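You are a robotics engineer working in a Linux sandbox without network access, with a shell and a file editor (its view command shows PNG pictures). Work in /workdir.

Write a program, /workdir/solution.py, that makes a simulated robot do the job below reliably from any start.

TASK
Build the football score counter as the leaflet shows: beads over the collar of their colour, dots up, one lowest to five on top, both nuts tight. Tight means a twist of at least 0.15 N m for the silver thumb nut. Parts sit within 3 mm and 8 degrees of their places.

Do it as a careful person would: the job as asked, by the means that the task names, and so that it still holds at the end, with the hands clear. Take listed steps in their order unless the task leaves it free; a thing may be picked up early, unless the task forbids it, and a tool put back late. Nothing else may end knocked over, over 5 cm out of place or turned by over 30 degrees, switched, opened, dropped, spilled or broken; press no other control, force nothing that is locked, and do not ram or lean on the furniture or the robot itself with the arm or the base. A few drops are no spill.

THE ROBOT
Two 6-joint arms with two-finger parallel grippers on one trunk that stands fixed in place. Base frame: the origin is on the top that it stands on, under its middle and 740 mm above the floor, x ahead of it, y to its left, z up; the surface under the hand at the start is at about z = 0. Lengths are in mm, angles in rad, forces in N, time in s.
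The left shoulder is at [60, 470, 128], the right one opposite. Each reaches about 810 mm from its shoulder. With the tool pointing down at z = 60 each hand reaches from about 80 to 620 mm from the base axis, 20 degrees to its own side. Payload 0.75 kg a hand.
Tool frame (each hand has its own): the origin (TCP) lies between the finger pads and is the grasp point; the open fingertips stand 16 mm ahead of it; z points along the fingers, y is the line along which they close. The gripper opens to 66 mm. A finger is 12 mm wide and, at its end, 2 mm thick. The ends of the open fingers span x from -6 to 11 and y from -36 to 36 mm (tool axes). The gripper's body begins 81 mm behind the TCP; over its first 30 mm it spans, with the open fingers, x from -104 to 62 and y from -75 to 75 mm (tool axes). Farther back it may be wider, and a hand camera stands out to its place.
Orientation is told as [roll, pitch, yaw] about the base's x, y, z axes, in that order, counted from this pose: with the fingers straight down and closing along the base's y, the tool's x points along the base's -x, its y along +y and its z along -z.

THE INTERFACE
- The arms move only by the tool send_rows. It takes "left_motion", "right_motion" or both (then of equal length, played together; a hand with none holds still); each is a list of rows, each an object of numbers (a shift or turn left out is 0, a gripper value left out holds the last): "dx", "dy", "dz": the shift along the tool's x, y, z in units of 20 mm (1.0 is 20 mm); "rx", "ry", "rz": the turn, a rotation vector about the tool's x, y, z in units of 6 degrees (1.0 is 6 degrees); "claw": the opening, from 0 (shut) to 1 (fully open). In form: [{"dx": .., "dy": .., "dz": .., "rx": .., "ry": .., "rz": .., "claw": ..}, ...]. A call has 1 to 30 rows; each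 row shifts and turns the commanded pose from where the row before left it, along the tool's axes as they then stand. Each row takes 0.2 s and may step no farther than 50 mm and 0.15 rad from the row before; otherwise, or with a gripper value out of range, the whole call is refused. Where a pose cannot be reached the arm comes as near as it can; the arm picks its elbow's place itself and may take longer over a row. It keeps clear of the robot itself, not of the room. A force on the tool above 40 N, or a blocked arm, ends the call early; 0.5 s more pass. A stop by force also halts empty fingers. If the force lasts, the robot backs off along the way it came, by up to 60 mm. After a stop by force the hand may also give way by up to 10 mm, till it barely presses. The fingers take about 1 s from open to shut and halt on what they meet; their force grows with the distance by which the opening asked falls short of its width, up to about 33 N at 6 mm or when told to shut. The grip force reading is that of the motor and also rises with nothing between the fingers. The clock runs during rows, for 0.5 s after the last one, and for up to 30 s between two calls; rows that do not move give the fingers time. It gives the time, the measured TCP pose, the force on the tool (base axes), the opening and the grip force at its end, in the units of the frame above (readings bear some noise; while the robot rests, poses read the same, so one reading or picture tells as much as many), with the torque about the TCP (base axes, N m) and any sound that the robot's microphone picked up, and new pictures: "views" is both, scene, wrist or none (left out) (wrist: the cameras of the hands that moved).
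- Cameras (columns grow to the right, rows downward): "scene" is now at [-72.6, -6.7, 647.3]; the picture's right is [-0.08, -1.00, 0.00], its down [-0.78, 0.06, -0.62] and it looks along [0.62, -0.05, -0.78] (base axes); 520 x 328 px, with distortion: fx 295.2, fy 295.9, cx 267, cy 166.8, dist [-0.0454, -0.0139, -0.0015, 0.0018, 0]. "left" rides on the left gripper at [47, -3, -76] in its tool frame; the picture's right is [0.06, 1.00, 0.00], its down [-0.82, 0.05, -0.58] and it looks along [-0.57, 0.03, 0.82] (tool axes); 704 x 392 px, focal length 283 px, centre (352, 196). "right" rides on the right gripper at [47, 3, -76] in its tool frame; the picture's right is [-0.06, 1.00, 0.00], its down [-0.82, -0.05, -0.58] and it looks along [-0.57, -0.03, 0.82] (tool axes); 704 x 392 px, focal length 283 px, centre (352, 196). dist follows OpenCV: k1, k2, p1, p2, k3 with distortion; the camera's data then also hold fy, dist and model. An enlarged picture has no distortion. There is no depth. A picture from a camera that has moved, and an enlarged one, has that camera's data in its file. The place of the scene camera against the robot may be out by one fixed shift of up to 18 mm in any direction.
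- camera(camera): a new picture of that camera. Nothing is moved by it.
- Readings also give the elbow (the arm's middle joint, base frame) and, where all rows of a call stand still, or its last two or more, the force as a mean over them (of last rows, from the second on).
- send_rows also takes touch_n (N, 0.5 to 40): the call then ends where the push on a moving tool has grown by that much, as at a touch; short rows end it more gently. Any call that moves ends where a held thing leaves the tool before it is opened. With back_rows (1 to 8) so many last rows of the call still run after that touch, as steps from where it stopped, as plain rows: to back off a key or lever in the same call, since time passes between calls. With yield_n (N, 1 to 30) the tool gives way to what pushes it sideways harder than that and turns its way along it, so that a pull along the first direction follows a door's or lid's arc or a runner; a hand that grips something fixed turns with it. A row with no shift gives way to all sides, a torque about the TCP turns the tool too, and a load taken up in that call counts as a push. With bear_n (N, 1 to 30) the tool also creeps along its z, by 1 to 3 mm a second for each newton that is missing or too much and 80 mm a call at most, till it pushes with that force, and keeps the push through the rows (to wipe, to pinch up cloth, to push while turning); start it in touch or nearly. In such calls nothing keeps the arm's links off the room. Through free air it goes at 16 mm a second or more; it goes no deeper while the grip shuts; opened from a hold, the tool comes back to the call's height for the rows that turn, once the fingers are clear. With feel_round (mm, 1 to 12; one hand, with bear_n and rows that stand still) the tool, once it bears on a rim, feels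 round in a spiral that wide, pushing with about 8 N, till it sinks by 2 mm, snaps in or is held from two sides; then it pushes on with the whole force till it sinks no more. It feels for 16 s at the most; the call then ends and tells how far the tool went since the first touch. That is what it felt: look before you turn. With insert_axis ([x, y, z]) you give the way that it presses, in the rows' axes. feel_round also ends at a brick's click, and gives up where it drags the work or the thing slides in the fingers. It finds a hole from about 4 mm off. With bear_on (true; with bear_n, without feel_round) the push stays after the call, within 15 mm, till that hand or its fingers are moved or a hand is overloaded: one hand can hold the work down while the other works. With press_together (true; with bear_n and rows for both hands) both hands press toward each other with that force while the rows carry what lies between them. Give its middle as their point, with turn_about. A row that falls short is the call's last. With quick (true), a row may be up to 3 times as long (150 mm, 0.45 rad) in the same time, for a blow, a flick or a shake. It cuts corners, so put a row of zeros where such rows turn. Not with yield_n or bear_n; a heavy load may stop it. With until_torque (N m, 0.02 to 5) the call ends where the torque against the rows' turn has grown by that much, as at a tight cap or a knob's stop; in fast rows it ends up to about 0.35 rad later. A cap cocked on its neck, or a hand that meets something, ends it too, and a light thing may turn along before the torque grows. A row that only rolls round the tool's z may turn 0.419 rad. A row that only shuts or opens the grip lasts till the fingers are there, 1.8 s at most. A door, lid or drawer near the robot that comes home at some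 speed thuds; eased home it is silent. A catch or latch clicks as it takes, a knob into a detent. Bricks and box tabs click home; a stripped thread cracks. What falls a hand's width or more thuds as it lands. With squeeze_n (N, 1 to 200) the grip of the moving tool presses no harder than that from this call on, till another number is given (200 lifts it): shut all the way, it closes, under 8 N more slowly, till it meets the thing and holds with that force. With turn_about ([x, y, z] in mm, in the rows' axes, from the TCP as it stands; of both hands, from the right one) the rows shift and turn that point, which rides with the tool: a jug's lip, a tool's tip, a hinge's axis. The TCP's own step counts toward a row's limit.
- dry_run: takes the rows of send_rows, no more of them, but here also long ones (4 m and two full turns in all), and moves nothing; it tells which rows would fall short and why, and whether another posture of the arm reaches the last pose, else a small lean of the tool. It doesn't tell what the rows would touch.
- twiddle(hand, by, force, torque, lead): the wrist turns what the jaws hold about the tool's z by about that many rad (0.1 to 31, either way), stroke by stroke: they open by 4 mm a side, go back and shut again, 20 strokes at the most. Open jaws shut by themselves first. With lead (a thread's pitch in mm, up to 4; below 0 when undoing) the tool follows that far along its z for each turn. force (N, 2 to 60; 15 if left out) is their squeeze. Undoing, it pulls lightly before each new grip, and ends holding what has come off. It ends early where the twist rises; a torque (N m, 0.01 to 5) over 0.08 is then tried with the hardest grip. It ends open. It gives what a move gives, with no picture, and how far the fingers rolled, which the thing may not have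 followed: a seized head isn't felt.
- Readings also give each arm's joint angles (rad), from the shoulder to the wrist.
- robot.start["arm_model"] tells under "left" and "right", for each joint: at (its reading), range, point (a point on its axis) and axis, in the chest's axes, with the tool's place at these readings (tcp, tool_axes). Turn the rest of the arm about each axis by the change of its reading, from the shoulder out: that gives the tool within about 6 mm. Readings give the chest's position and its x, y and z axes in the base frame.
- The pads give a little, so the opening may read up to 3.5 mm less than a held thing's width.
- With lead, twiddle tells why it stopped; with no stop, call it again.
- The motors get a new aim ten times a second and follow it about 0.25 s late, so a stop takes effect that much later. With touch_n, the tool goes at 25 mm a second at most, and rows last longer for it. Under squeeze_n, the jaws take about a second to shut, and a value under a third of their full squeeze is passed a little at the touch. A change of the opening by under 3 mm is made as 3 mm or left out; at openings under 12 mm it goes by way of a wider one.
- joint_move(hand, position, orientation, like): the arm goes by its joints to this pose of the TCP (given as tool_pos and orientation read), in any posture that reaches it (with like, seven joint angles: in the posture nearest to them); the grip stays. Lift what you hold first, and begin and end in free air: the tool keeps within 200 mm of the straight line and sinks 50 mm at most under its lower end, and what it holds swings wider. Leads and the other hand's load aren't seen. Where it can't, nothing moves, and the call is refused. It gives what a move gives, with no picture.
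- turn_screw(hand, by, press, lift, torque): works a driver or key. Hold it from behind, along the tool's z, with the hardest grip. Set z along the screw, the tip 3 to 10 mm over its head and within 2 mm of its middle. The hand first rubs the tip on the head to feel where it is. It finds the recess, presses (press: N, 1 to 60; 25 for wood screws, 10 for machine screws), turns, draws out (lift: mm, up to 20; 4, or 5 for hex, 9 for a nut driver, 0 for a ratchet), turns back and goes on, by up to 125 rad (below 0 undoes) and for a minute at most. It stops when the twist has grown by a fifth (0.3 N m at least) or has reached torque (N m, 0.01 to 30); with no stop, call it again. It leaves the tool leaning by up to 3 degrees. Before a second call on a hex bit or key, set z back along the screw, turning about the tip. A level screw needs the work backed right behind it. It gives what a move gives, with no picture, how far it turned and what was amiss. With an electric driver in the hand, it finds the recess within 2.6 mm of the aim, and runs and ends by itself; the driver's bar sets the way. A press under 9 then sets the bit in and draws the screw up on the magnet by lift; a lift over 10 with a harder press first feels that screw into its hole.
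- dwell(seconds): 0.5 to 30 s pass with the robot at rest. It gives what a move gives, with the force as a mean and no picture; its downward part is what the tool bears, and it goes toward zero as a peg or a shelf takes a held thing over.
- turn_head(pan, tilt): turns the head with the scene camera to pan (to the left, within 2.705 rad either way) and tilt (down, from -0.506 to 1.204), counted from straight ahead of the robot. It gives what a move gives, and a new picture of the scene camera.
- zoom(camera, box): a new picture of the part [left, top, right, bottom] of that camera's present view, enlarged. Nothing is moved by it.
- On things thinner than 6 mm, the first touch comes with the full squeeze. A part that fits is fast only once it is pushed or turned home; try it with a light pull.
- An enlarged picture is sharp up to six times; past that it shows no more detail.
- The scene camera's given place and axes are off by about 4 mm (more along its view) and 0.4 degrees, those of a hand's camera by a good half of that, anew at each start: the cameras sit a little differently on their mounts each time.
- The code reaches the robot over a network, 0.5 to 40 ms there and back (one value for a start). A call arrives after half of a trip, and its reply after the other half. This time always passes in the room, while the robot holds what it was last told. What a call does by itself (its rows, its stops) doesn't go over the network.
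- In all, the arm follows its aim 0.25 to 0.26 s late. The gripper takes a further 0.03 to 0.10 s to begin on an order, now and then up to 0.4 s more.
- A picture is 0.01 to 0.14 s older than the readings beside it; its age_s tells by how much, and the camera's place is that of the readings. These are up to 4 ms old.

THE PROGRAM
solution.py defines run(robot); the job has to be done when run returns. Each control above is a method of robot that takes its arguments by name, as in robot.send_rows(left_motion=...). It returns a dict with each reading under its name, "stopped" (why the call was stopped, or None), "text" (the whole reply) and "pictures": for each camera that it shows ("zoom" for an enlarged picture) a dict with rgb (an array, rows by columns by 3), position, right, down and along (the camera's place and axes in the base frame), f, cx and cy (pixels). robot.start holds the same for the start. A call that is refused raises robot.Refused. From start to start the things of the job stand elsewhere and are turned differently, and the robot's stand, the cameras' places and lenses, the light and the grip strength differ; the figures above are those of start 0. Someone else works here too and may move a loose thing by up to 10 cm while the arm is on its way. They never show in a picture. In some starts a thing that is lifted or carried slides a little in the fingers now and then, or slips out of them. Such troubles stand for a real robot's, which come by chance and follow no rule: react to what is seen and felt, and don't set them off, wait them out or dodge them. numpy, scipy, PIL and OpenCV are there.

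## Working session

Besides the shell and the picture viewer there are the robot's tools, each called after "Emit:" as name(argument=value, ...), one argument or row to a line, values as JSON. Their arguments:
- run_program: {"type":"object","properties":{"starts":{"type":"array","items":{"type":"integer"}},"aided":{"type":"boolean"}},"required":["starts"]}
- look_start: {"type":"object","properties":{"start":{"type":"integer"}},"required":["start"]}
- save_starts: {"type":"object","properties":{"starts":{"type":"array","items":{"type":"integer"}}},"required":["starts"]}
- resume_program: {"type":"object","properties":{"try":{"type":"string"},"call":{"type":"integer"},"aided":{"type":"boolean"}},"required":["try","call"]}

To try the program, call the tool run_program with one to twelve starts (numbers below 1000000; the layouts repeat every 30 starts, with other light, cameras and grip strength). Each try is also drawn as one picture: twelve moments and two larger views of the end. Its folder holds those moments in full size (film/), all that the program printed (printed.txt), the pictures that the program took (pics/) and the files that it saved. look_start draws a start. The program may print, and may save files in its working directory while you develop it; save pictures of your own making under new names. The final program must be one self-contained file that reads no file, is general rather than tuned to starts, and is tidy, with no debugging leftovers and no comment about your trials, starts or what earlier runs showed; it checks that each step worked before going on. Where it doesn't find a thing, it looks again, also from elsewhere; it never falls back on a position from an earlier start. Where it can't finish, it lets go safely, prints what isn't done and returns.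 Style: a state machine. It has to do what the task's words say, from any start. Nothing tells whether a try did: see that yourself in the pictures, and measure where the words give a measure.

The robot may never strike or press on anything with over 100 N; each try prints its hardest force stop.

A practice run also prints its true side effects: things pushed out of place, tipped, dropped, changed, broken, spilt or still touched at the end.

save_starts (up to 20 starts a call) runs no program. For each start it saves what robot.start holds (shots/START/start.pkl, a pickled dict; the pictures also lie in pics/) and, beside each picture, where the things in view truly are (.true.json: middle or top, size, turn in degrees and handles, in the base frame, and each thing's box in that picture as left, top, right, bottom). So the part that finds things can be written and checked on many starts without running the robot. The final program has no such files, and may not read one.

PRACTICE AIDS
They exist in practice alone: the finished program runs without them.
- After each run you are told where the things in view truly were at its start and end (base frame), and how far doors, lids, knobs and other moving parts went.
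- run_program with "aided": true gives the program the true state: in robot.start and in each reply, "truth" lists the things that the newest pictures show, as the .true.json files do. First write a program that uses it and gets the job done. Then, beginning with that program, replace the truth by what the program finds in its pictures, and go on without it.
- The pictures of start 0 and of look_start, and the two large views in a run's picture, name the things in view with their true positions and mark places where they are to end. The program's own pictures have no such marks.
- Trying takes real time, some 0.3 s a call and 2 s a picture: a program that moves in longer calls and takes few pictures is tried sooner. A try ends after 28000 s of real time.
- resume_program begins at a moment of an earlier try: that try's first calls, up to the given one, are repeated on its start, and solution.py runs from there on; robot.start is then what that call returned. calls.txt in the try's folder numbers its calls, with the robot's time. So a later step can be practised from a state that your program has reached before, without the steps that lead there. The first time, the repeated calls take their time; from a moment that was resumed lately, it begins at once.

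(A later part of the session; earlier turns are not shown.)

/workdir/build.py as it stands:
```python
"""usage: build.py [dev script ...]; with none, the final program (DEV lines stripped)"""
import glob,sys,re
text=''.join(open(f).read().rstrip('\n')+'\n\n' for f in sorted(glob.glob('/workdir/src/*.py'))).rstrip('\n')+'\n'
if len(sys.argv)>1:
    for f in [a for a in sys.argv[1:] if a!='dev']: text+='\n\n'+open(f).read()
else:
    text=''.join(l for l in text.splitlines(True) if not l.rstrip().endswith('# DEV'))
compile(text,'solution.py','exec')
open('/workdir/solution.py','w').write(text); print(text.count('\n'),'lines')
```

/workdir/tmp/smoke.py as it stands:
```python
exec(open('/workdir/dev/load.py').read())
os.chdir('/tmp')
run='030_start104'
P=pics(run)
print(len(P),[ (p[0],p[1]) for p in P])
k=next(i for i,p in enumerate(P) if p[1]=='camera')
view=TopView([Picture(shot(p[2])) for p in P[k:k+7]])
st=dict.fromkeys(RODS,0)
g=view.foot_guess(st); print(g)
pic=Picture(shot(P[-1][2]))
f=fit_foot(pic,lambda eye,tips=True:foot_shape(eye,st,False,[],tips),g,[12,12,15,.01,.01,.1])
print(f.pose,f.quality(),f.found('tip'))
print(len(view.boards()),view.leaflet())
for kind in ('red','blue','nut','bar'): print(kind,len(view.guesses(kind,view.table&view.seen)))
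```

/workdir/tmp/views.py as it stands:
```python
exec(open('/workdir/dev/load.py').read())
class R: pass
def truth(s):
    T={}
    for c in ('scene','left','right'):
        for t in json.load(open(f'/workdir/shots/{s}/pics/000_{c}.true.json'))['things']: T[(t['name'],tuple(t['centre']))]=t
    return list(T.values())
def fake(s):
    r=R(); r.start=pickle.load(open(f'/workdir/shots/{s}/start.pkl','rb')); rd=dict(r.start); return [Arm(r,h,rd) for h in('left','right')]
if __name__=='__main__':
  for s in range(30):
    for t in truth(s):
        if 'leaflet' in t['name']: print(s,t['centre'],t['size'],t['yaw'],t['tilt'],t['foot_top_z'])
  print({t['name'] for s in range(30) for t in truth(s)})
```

Emit:
resume_program(
  try="036_start306",
  call=486,
)

```text
start 306: the program ran to its end; ended at 973 s after 271 calls; force stops 0; side effects: none; picture: runs/037_start306/film.png
truly, at the start (base frame, mm): score counter foot middle [253.0, 42.0, 94.0], turned -16.0 degrees; red number one bead middle [141.0, 131.0, 17.0], turned 137.0 degrees; red number two bead middle [141.0, 279.0, 17.0], turned 26.0 degrees; red number three bead middle [297.0, 325.0, 17.0], turned 72.0 degrees; red number four bead middle [235.0, 300.0, 17.0], turned -90.0 degrees; red number five bead middle [165.0, 214.0, 17.0], turned -114.0 degrees; blue number one bead middle [321.0, -224.0, 17.0], turned 2.0 degrees; blue number two bead middle [239.0, -256.0, 17.0], turned 40.0 degrees; blue number three bead middle [312.0, -307.0, 17.0], turned 93.0 degrees; blue number four bead middle [329.0, -94.0, 14.0], turned -65.0 degrees; blue number five bead middle [168.0, -281.0, 17.0], turned -152.0 degrees; counter end bar middle [339.0, 212.0, 14.0], turned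 -27.0 degrees; silver thumb nut middle [227.0, 248.0, 18.0], turned -55.0 degrees; silver thumb nut middle [292.0, -154.0, 18.0], turned 123.0 degrees; red bead board middle [230.0, 230.0, 8.0], turned -90.0 degrees; score counter leaflet middle [522.0, -18.0, 133.0], turned -90.0 degrees
truly, at the end (base frame, mm): score counter foot middle [256.0, 46.0, 94.0], turned -11.0 degrees; red number one bead middle [225.0, 52.0, 34.0], turned -153.0 degrees; red number two bead middle [225.0, 51.0, 52.0], turned 68.0 degrees; red number three bead middle [225.0, 51.0, 70.0], turned 38.0 degrees; red number four bead middle [224.0, 52.0, 88.0], turned -75.0 degrees; red number five bead middle [225.0, 53.0, 106.0], turned -80.0 degrees; blue number one bead middle [288.0, 39.0, 34.0], turned 3.0 degrees; blue number two bead middle [287.0, 39.0, 52.0], turned 49.0 degrees; blue number three bead middle [287.0, 39.0, 70.0], turned 93.0 degrees; blue number four bead middle [287.0, 39.0, 88.0], turned 33.0 degrees; blue number five bead middle [287.0, 40.0, 106.0], turned -159.0 degrees; counter end bar middle [257.0, 46.0, 172.0], turned -11.0 degrees; silver thumb nut middle [288.0, 40.0, 188.0], turned 56.0 degrees; silver thumb nut middle [225.0, 52.0, 188.0], turned 160.0 degrees; red-striped towel middle [296.0, 471.0, 20.0], its own corners [[391.0, 548.0, 2.0], [324.0, 463.0, 1.0], [233.0, 393.0, 1.0], [249.0, 580.0, 1.0]], 24% lying open; table football ball middle [232.0, -384.0, 22.0], turned 76.0 degrees
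The counter is built and both nuts are tight.
```

```bash
cd /workdir && grep "  shift" runs/031*/log.txt runs/029*/log.txt runs/028*/log.txt runs/032*/log.txt | cut -c1-170; cat tmp/t1.py | head -40
```

```text
runs/031_start135/log.txt:  shift [-27.05  -7.25] [-17.82  -7.59  -0.29] right blue [335.68 -22.84  97.93] lean 40.00 4.94
runs/031_start142/log.txt:  shift [ -5.69 -21.25] [ -6.7  -14.32  -0.22] left red [365.66 -42.85  97.93] lean 40.00 4.54
runs/031_start144/log.txt:  shift [-41.69 -19.44] [-26.75 -16.12   0.48] left blue [326.85   2.77  97.93] lean 40.00 5.10
runs/031_start146/log.txt:  shift [-13.11   9.18] [-8.48  9.06  0.14] left red [293.23   8.04  97.93] lean 40.00 5.19
runs/029_start109/log.txt:  shift [90.8  24.33] [78.79  5.59  0.71] left red [175.54  37.79  97.93] lean 40.00 6.69
runs/029_start110/log.txt:  shift [-51.8    4.53] [-42.7   -5.04   0.42] left blue [368.41  30.97  97.93] lean 40.00 4.98
runs/029_start111/log.txt:  shift [-28.28 -28.28] [-29.46 -20.18  -0.26] left red [388.61 -36.99  97.93] lean 40.00 4.61
runs/029_start113/log.txt:  shift [ 56.02 -15.01] [55.85 -9.37 -0.18] left blue [224.09  50.25  97.93] lean 40.00 5.50
runs/029_start98/log.txt:  shift [ -9.18 -13.11] [ -4.82 -11.08  -0.15] right red [281.04  -0.67  97.93] lean 40.00 5.30
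runs/029_start99/log.txt:  shift [-52.57 -24.51] [-34.55 -17.     0.62] left blue [343.97   3.97  97.93] lean 40.00 5.27
runs/028_start18/log.txt:  shift [-40.    32.     0.42] right red [323.52  -4.45  97.93] lean 40.00 9.02
runs/028_start18/log.txt:  shift [-16.    40.     0.28] left blue [368.94   4.99  97.93] lean 40.00 9.09
runs/028_start19/log.txt:  shift [48.    8.   -0.14] left blue [138.71  89.35  72.4 ] lean 60.00 9.87
runs/028_start19/log.txt:  shift [8.   8.   0.14] left blue [188.61 104.26  97.93] lean 40.00 9.60
runs/028_start19/log.txt:  shift [8.   0.   0.14] left blue [188.59 111.19  97.93] lean 40.00 9.60
runs/028_start19/log.txt:  shift [8.   0.   0.14] left blue [188.68 111.55  97.93] lean 40.00 9.60
runs/028_start19/log.txt:  shift [8.   0.   0.14] left blue [188.5  112.11  97.93] lean 40.00 9.60
runs/028_start19/log.txt:  shift [8.   0.   0.14] left blue [188.53 112.62  97.93] lean 40.00 9.61
runs/028_start19/log.txt:  shift [8.   0.   0.14] left blue [188.41 113.07  97.93] lean 40.00 9.61
runs/028_start19/log.txt:  shift [8.   0.   0.14] left blue [188.51 113.57  97.93] lean 40.00 9.61
runs/028_start19/log.txt:  shift [8.   0.   0.14] left blue [188.69 114.23  97.93] lean 40.00 9.61
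runs/028_start19/log.txt:  shift [8.   0.   0.14] left blue [188.44 115.48  97.93] lean 40.00 9.61
runs/028_start19/log.txt:  shift [8.   0.   0.14] left blue [188.57 116.14  97.93] lean 40.00 9.61
runs/028_start19/log.txt:  shift [8.   0.   0.14] left blue [188.9  117.18  97.93] lean 40.00 9.62
runs/028_start19/log.txt:  shift [8.   0.   0.14] left blue [188.89 115.75 147.93] lean 40.00 11.58
runs/028_start23/log.txt:  shift [48.    0.   -0.14] left blue [225.15  49.51  97.93] lean 40.00 9.53
runs/028_start62/log.txt:  shift [-16.    32.     0.14] right blue [327.69  -7.79  97.93] lean 40.00 8.98
runs/028_start62/log.txt:  shift [-8. 16.  0.] right blue [331.19  17.63  97.93] lean 40.00 9.02
runs/028_start62/log.txt:  shift [-8.    8.    0.14] right blue [334.94  25.74  97.93] lean 40.00 8.75
runs/032_start302/log.txt:  shift [-22.94  32.77] [-25.02  23.86   0.29] right blue [328.24  -6.72  97.93] lean 40.00 4.84
runs/032_start308/log.txt:  shift [ -4.14 -15.45] [ -0.87 -13.85  -0.11] right red [280.13   0.97  97.93] lean 40.00 5.16
runs/032_start309/log.txt:  shift [-50.23  13.46] [-36.25  18.09   0.46] left blue [342.83   4.76  97.93] lean 40.00 5.06
runs/032_start318/log.txt:  shift [-68.88  32.12] [-61.24  14.88   0.6 ] left blue [386.45   5.51  97.93] lean 40.00 4.92
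runs/032_start319/log.txt:  shift [87.67  7.67] [76.73 -7.43  0.59] left red [176.33  37.79  97.93] lean 40.00 6.24
runs/032_start320/log.txt:  shift [-45.82   4.01] [-38.12  -4.51   0.36] left blue [366.84  31.46  97.93] lean 40.00 4.98
runs/032_start321/log.txt:  shift [-32.77 -22.94] [-33.82 -17.44  -0.18] left red [388.12 -37.01  97.93] lean 40.00 4.57
runs/032_start323/log.txt:  shift [ 56.02 -15.01] [55.84 -9.35 -0.18] left blue [223.63  50.26  97.93] lean 40.00 5.46
exec(open('/workdir/tmp/views.py').read().split("if __name__")[0])
import time
def log(*a,**k): pass
def room_of(s):
    room=Room(fake(s)); room.clutter=[]
    for a in room.arms:
        q=a.linkage.posture(pose(TOOL_DOWN,[280,430*np.sign(a.linkage.shoulder[1]),250])); a.readings[a.name+'_tool_pos']=a.linkage.tool(q)[:3,3]; a.readings[a.name+'_orientation']=[0,0,0]
    for t in truth(s):
        n=t['name']; c=np.array(t['centre']); W=pose(spin(2,t.get('yaw',0)*RAD),c)
        if 'foot' in n and 'ball' not in n: room.foot=standing(c[0],c[1],t['yaw']*RAD)
        elif 'leaflet' in n: room.leaflet=[Block(W@pose(spin(0,-27*RAD),[0,-96+67+18,-10]),[210,20,155])]
        elif 'board' in n: room.boards.append(Block(pose(W[:3,:3],[c[0],c[1],4]),[110,95,4]) if t['size'][0]>t['size'][1] else Block(pose(W[:3,:3],[c[0],c[1],4]),[95,110,4]))
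        else: room.clutter.append(Block(pose(W[:3,:3],[c[0],c[1],21]),np.r_[np.array(t.get('size',[200,200]))[:2]/2+3,21]))
    return room
if __name__=='__main__':
  for s in range(30):
    room=room_of(s); o=overreach(room,room.foot); t0=time.time(); cf=can_finish(room); t1=time.time()
    if o>0 or not cf:
        p=best_shift(room)
        print(s,'over %.0f'%o,cf,len(room.boards),'foot',room.foot[:2,3],round(yaw_of(room.foot)/RAD),'t %.1f %.1f'%(t1-t0,time.time()-t1),p and (p.by[:2],gap(room.foot,dragged(room.foot,p.colour,p.by))[[0,1,5]],p.arm.name,p.colour,round(p.tool[2,3]),round(angle(p.tool[:3,2],-UP)/RAD),round(p.cost,1)))
```

```bash
cd /workdir && python - <<'EOF'
import json,glob
d=json.load(open(glob.glob('shots/306/pics/*scene*.true.json')[0]))
print(type(d)); 
for t in (d if isinstance(d,list) else d.get('things',d))[:3]: print(t)
print({k for t in (d if isinstance(d,list) else d.get('things',d)) for k in t})
EOF
```

```text
<class 'dict'>
{'name': 'score counter foot', 'centre': [253.0, 42.0, 94.0], 'size': [120.0, 82.0, 187.0], 'yaw': -16.0, 'tilt': 0, 'foot_top_z': [0.0, 187.0], 'box': [268, 109, 318, 188]}
{'name': 'red number one bead', 'centre': [141.0, 131.0, 17.0], 'size': [32.0, 32.0, 18.0], 'yaw': 137.0, 'tilt': 0, 'foot_top_z': [8.0, 26.0], 'box': [241, 183, 255, 198]}
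{'name': 'red number two bead', 'centre': [141.0, 279.0, 17.0], 'size': [32.0, 32.0, 18.0], 'yaw': 26.0, 'tilt': 0, 'foot_top_z': [8.0, 26.0], 'box': [185, 169, 199, 183]}
{'tilt', 'name', 'foot_top_z', 'size', 'yaw', 'box', 'centre'}
```

View /workdir/runs/032_start319/film.png

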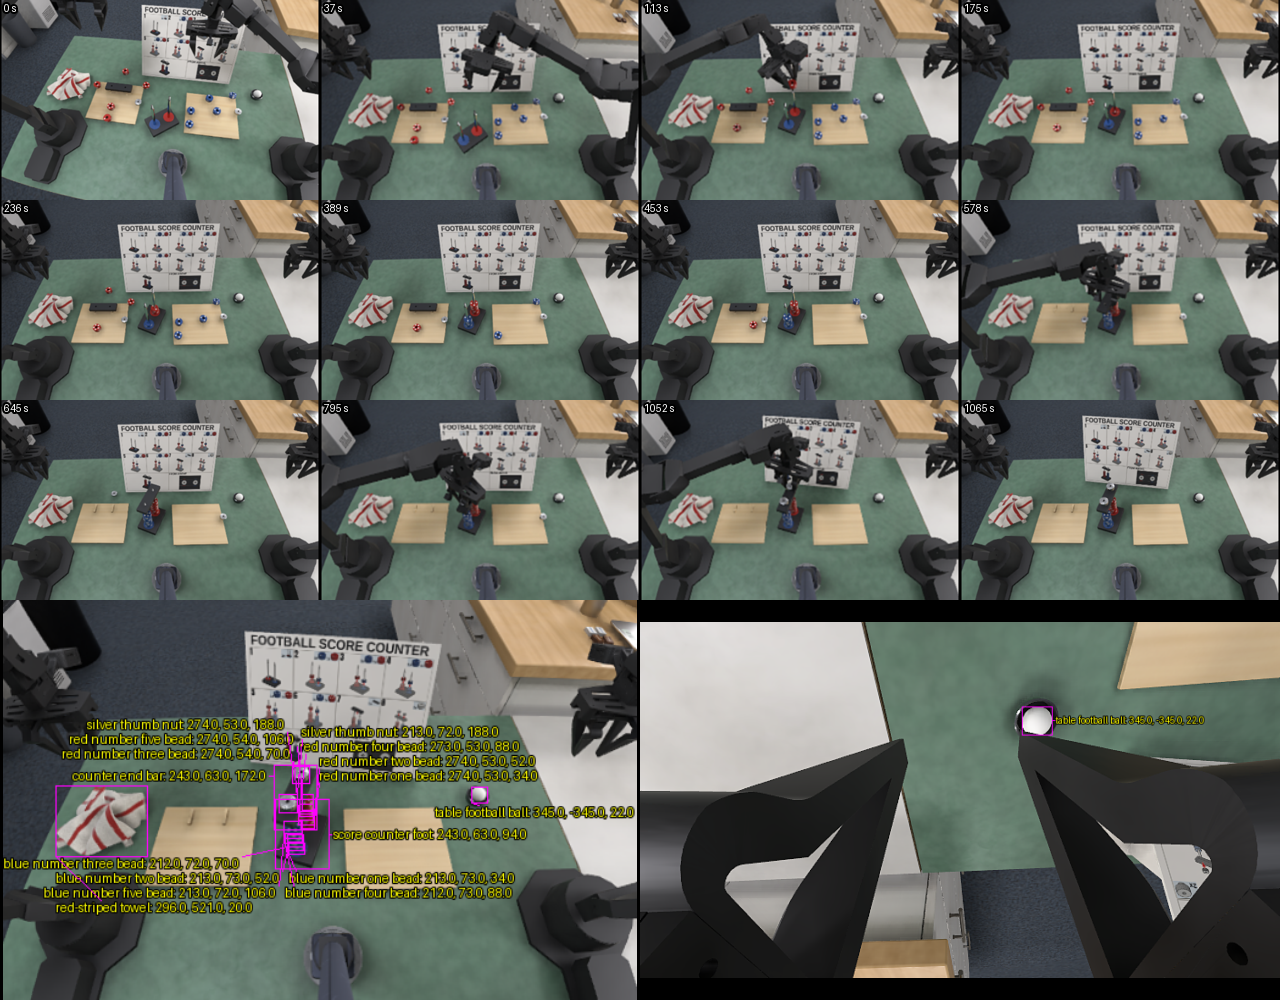

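```bash
cd /workdir && python build.py dev && python tmp/smoke.py 2>&1 | tail -5; python build.py && python tmp/lint.py; grep -n "DEV\|log(\|open(\|pickle\|truth\|print(" solution.py; awk 'length>120' solution.py | wc -l; sed -n 1,105p solution.py
```

```text
2475 lines
4 [<__main__.Block object at 0x7fa6b89ba2c0>]
red 9
blue 6
nut 9
bar 6
2441 lines
unused local .Picture.behind grow
unused local .Edges.outline.genexpr lag
unused local .spread_poses base
unused local .footprint pitch
unused local .Linkage.jacobian here
unused local .finger_points opening
unused local .finger_points thick
unused local .box_points pitch
unused local .arm_blocks tool
unused local .find_route inward
unused local .blobs least
unused local .blobs stats
unused local .blobs centres
unused local .aim_at_collars least
unused local .solve_faults.misses faults
unused local .solve_faults.misses where
unused local .turns_near turn
unused local .turns_near cone
unused local .patches least
unused local .patches labels
unused local .TopView.boards end
unused local .Room.things arm
unused local .Room.take_in taken
unused local .next_rods room
unused local .able_arms holds
unused local .overreach rod
unused local .drags.free foot
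unused local .best_shift holds
unused local .sight_postures tip
unused local .sight_postures side
unused local .sight_postures shifts
unused local .next_bead_shows nearest
unused local .twist_home press
unused local .Job.__init__ readings
unused local .Job.check seats
unused globals set()
unused attrs/methods {'choose_grasp', 'look_around', 'start_nut', 'give_up', 'shift_foot', 'survey', 'tighten', 'find_part', 'thread', 'pick', 'run_down', 'reach_nut', 'calibrate'}
long lines 0 120
393:def footprint(pitch):
1326:        r, g, b = np.moveaxis(np.log(cv2.GaussianBlur(rgb.astype(np.float32), (0, 0), 0.8) + 8), -1, 0)
1352:        inner, rim = footprint(20)
1789:    rim, blocks = footprint(12)[1] + 4 * UP, room.body + room.leaflet + room.clutter + room.boards
2035:        print(f"Not done ({why}): {', '.join(left)}." if left else "The counter is built and both nuts are tight.")
0
"""Builds the football score counter: five beads on each rod, the end bar, and two tight thumb nuts.

The job is a state machine (see Job). It first finds the foot and calibrates arms and cameras on it.
Each round then surveys the table, checks the last step, finds the part that the leaflet asks for next,
picks it up, measures it in the fingers and puts it on. A part that cannot be put on as it is held is
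laid down and taken anew. A step that does not work out raises Trouble, which leads to a new survey.

Lengths are in mm, angles in rad, and poses are 4 x 4 matrices in the base frame unless said otherwise.
"""
import collections
import contextlib
import copy
import enum
import functools
import itertools

import cv2
import numpy as np
from scipy import ndimage
from scipy.optimize import least_squares
from scipy.spatial.transform import Rotation

cv2.setNumThreads(1)

# ---------------------------------------------------------------- geometry

X_AXIS, Y_AXIS, UP = np.eye(3)
TOOL_DOWN = np.diag([-1.0, 1.0, -1.0])
RAD = np.pi / 180


def norm(v):
    return float(np.linalg.norm(v))


def unit(v):
    v = np.asarray(v, float)
    return v / np.maximum(np.linalg.norm(v, axis=-1, keepdims=True), 1e-12)


def rot(vector):
    return cv2.Rodrigues(np.asarray(vector, float).reshape(3))[0]


def rotvec(matrix):
    return Rotation.from_matrix(matrix).as_rotvec()


def pose(rotation=None, position=(0, 0, 0)):
    m = np.eye(4)
    if rotation is not None:
        m[:3, :3] = rotation
    m[:3, 3] = position
    return m


def inv(m):
    return pose(m[:3, :3].T, -m[:3, :3].T @ m[:3, 3])


def apply(m, points):
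    return np.asarray(points, float) @ m[:3, :3].T + m[:3, 3]


def shifted(m, by):
    return pose(m[:3, :3], m[:3, 3] + by)


def nudged(m, step):
    """The pose shifted by step[:3] and turned by step[3:] about its own origin (outer axes)."""
    return pose(rot(step[3:]) @ m[:3, :3], m[:3, 3] + step[:3])


def gap(a, b):
    """The step that nudges pose a onto pose b."""
    return np.r_[b[:3, 3] - a[:3, 3], rotvec(b[:3, :3] @ a[:3, :3].T)]


def angle(a, b):
    return float(np.arccos(np.clip(unit(a) @ unit(b), -1, 1)))


def swing(a, b):
    """The smallest rotation that takes direction a to direction b."""
    axis = np.cross(a, b)
    if norm(axis) < 1e-9:
        axis = np.cross(a, [0.6, 0.8, 0.0])
    return rot(unit(axis) * angle(a, b))


def heading(yaw):
    return np.array([np.cos(yaw), np.sin(yaw), 0.0])


def around(count):
    """Level unit vectors, evenly spread."""
    a = (np.arange(count) + 0.5) * 2 * np.pi / count
    return np.stack([np.cos(a), np.sin(a), 0 * a], 1)


# ---------------------------------------------------------------- pictures and edge fitting

# The change of Lab colour that an edge shows from inside to outside; zeros stand for any change.
ANY, RED, BLUE, LIGHTER, DARKER = range(5)
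EDGE_COLOUR = np.array([[0, 0, 0], [0, -1.6, 0], [0, -0.4, 1.5], [1, 0, 0], [-1, 0, 0]], np.float32)
```

```bash
cd /workdir && cat src/f_foot.py; grep -n "#" solution.py | grep -v "^[0-9]*:# ---" | cut -c1-150
```

```text
# ---------------------------------------------------------------- finding the foot, calibrating on it


def colour_mask(picture, colour):
    _, a, b = np.moveaxis(picture.lab, -1, 0)
    return (a > 20) & (a > 0.9 * b) if colour == "red" else b < -12


def blobs(mask, least):
    """Centres and areas of the patches of a mask that have at least so many pixels."""
    count, _, stats, centres = cv2.connectedComponentsWithStats(mask.astype(np.uint8))
    return [(centres[k], stats[k, 4]) for k in range(1, count) if stats[k, 4] >= least]


def standing(x, y, yaw):
    return pose(spin(2, yaw), [x, y, 0])


def yaw_of(where):
    return float(np.arctan2(where[1, 0], where[0, 0]))


def fit_foot(picture, whole, guess, leeway):
    """Fits the base of the foot's shape, seeks the rods' ends from there, and fits the whole."""
    pixel = picture.f / 283
    base = fit_shape(picture, functools.partial(whole, tips=False), guess, leeway, [8 * pixel, 4 * pixel, 3])
    doubt = np.linalg.inv(base.information / 16 + np.diag(np.asarray(leeway, float) ** -2))
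    ends = whole(apply(inv(base.pose), picture.eye))
    high = (ends.points[:, 2] > 100) & picture.shows(picture.project(apply(base.pose, ends.points)))
    if high.sum() < 10:
        return base
    ends.points, ends.tangents, ends.group = ends.points[high], ends.tangents[high], ends.group[high]
    poses, off, pitch = spread_poses(base.pose, doubt, picture, ends.points, 1.5 * pixel)
    best = poses[np.argmax(score_poses(picture, ends, poses, max(1, round(pitch / 2))) - 0.005 * off ** 2)]
    return fit_shape(picture, whole, guess, leeway, [3 * pixel, 2 * pixel, 3], best)


def aim_at_collars(picture, guess):
    """The guess of the foot, swung round the camera onto the likeliest pair of red and blue patches."""
    red, blue = (picture.project(apply(guess, rod + UP * COLLAR_TOP)) for rod in RODS.values())
    least = 0.04 * norm(red - blue) ** 2
    pairs = itertools.product(*[[centre for centre, _ in blobs(colour_mask(picture, c), least)] for c in RODS])
    pair = min(pairs, key=lambda p: norm(p[0] - red) + norm(p[1] - blue) + 3 * norm(p[0] - p[1] - red + blue),
               default=(red, blue))
    turn = swing(picture.ray((red + blue) / 2), picture.ray((pair[0] + pair[1]) / 2))
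    return pose(turn @ guess[:3, :3], picture.eye + turn @ (guess[:3, 3] - picture.eye))


class Sighting:
    """The foot as one picture of a hand's camera showed it."""

    def __init__(self, arm, picture, fit):
        self.arm, self.read_tool = arm, picture.read_tool
        self.seen = inv(picture.pose) @ fit.pose
        lever = np.eye(6)
        lever[:3, 3:] = np.cross(np.eye(3), fit.pose[:3, 3] - picture.eye).T
        noise = np.linalg.inv(fit.information) + lever @ np.diag(np.repeat([0.25, 0.07 * RAD], 3) ** 2) @ lever.T
        self.weight = np.linalg.inv(np.linalg.cholesky(noise))

    def miss(self, faults, foot):
        tool = self.arm.linkage.tool(self.arm.true_posture(self.read_tool, faults))
        return self.weight @ gap(tool @ self.arm.mount(faults) @ self.seen, foot)


def solve_faults(arms, sightings, foot):
    """Finds the arms' faults and the foot's pose from the sightings. Tells how far each one is off."""
    place = np.r_[foot[:2, 3], yaw_of(foot)]

    def unpack(values):
        faults = FAULTS_MEAN + FAULTS_SPREAD * values[3:].reshape(len(arms), -1)
        return dict(zip(arms, faults)), standing(*(place + values[:3] * [15, 15, 0.03]))

    def misses(values):
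        faults, where = unpack(values)
        each = np.array([s.miss(faults[s.arm], where) for s in sightings])
        return each / (1 + (each ** 2).mean(1, keepdims=True) / 9) ** 0.25

    first = np.r_[0, 0, 0, np.concatenate([(arm.faults - FAULTS_MEAN) / FAULTS_SPREAD for arm in arms])]
    result = least_squares(lambda values: np.r_[misses(values).ravel(), values], first, max_nfev=12, ftol=1e-4)
    faults, where = unpack(result.x)
    for arm in arms:
        arm.faults = faults[arm]
    return where, np.sqrt((misses(result.x) ** 2).mean(1))


def view_postures(arm, target, blocks, distance):
    """Free postures that show a point between the fingers, from many sides."""
    outward = np.arctan2(*(target - arm.linkage.shoulder)[1::-1])
    in_tool = swing(unit(arm.lens[:3, :3] @ [0, -0.27, 1]), UP)
    tools = []
    for lean, aside, roll in itertools.product((10, 25, 40, 60), (-40, -20, 0, 20, 40), range(-120, 121, 30)):
        sight = spin(2, outward) @ spin(0, aside * RAD) @ spin(1, -lean * RAD) @ TOOL_DOWN
        turn = sight @ spin(2, roll * RAD) @ in_tool
        tools.append(pose(turn, target - distance * sight[:, 2] - turn @ arm.lens[:3, 3]))
    postures = arm.linkage.posture(tools)
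    postures = postures[arm.linkage.allows(postures, 0.05) & (postures[:, 2] < 2.3) & (np.abs(postures[:, 5]) < 2)]
    return postures[clearance(arm, postures, blocks, FULL_OPENING, 16) >= FAR]


def varied(postures, count):
    """So many of the postures, as unlike as can be, in an order that is quick to go through."""
    scaled = postures * [1, 1.5, 1.5, 1.5, 1.5, 0.8]
    picks = list(np.argsort(postures[:, 5])[:1])
    while len(picks) < min(count, len(postures)):
        picks.append(np.argmax(np.linalg.norm(scaled[:, None] - scaled[picks], axis=2).min(1)))
    order = min(itertools.permutations(picks), key=lambda p: np.abs(np.diff(postures[list(p)], axis=0)).max(1).sum())
    return postures[list(order)]

103:# The change of Lab colour that an edge shows from inside to outside; zeros stand for any change.
382:# The foot's frame lies on the table under its middle; x points from the red rod to the blue one.
438:# The frames of the loose parts lie in their middles, with z toward the dots or the nut's head.
513:SWIVEL = 1.31    # so far the shoulder may turn toward the trunk
514:# A joint hangs off its aim by SAG for each N m of load, and friction holds it back by TRAIL (rad).
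518:# What the readings do not tell: joint offsets, give under load (rad per N m), the camera's mount.
555:        self.limits[0, 2], self.limits[0, 4] = self.bend + 0.23, 0.25    # clear of the singular postures
556:        self.limits[:, 0] = -SWIVEL, SWIVEL    # clear of the trunk
624:        self.pulling = np.zeros(6)    # the way each joint was last drawn
625:        self.part, self.hold = None, None    # what it holds, and that part's pose in the tool's frame
626:        self.way_out = None    # the pose to draw back to while the hand is among things
627:        self.failed = []    # postures at which the present step went wrong
848:# The hand behind its fingers, as boxes in the tool's frame: rail, its two ends, camera, motor, wrist.
853:FAR = 30.0    # clearances are not told beyond this
1168:        self.width = 2 * self.half[2 if self.on_edge else 1]    # between the fingers
1229:            if min(fit.found("dots")[0], fit.found("hole")[0]) > 0.45:    # not a glint or a printed figure
1455:        self.wish = None    # an arm, and a point of the foot that it has to reach
1529:SPARE = 14.0    # by so much the fingers open wider than a part
1530:DEPTH = 9.0    # so far ahead of the TCP a part is held
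1531:UPRIGHT_REACH = 514.0    # so far from its shoulder a hand can stand upright over a rod
1532:TRAILER_LENGTH = 92.0    # the foot follows a rod that is drawn along like a trailer of this length
1597:    else:    # a bar that leans far is taken a little askew, and rights itself in the grip
1852:TIGHT = 0.32    # the twist that is read, of which the wrist's friction takes a little
2001:MOST_SETBACKS = 12    # in any one step
2017:        self.arm, self.plan = self.arms[0], None    # the arm at work, and what it is to do
2018:        self.unchecked, self.released = None, False    # a part that was taken up, and whether it was put on
2019:        self.origin = None    # how to put that part back where it was taken
2022:        self.passed = collections.deque(maxlen=6)    # places at which the wanted part was lately sought in vain
2037:    # ---- what is to be done
2057:    # ---- looking
2179:    # ---- taking parts
2252:    # ---- putting parts on
2412:    # ---- when something has gone wrong
```

```bash
cd /workdir && rm -rf tmp/src_038 && cp -r src tmp/src_038 && cp solution.py tmp/solution_038.py && md5sum solution.py
```

```text
60fce02f9c261116d18833e21fedf632  solution.py
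```

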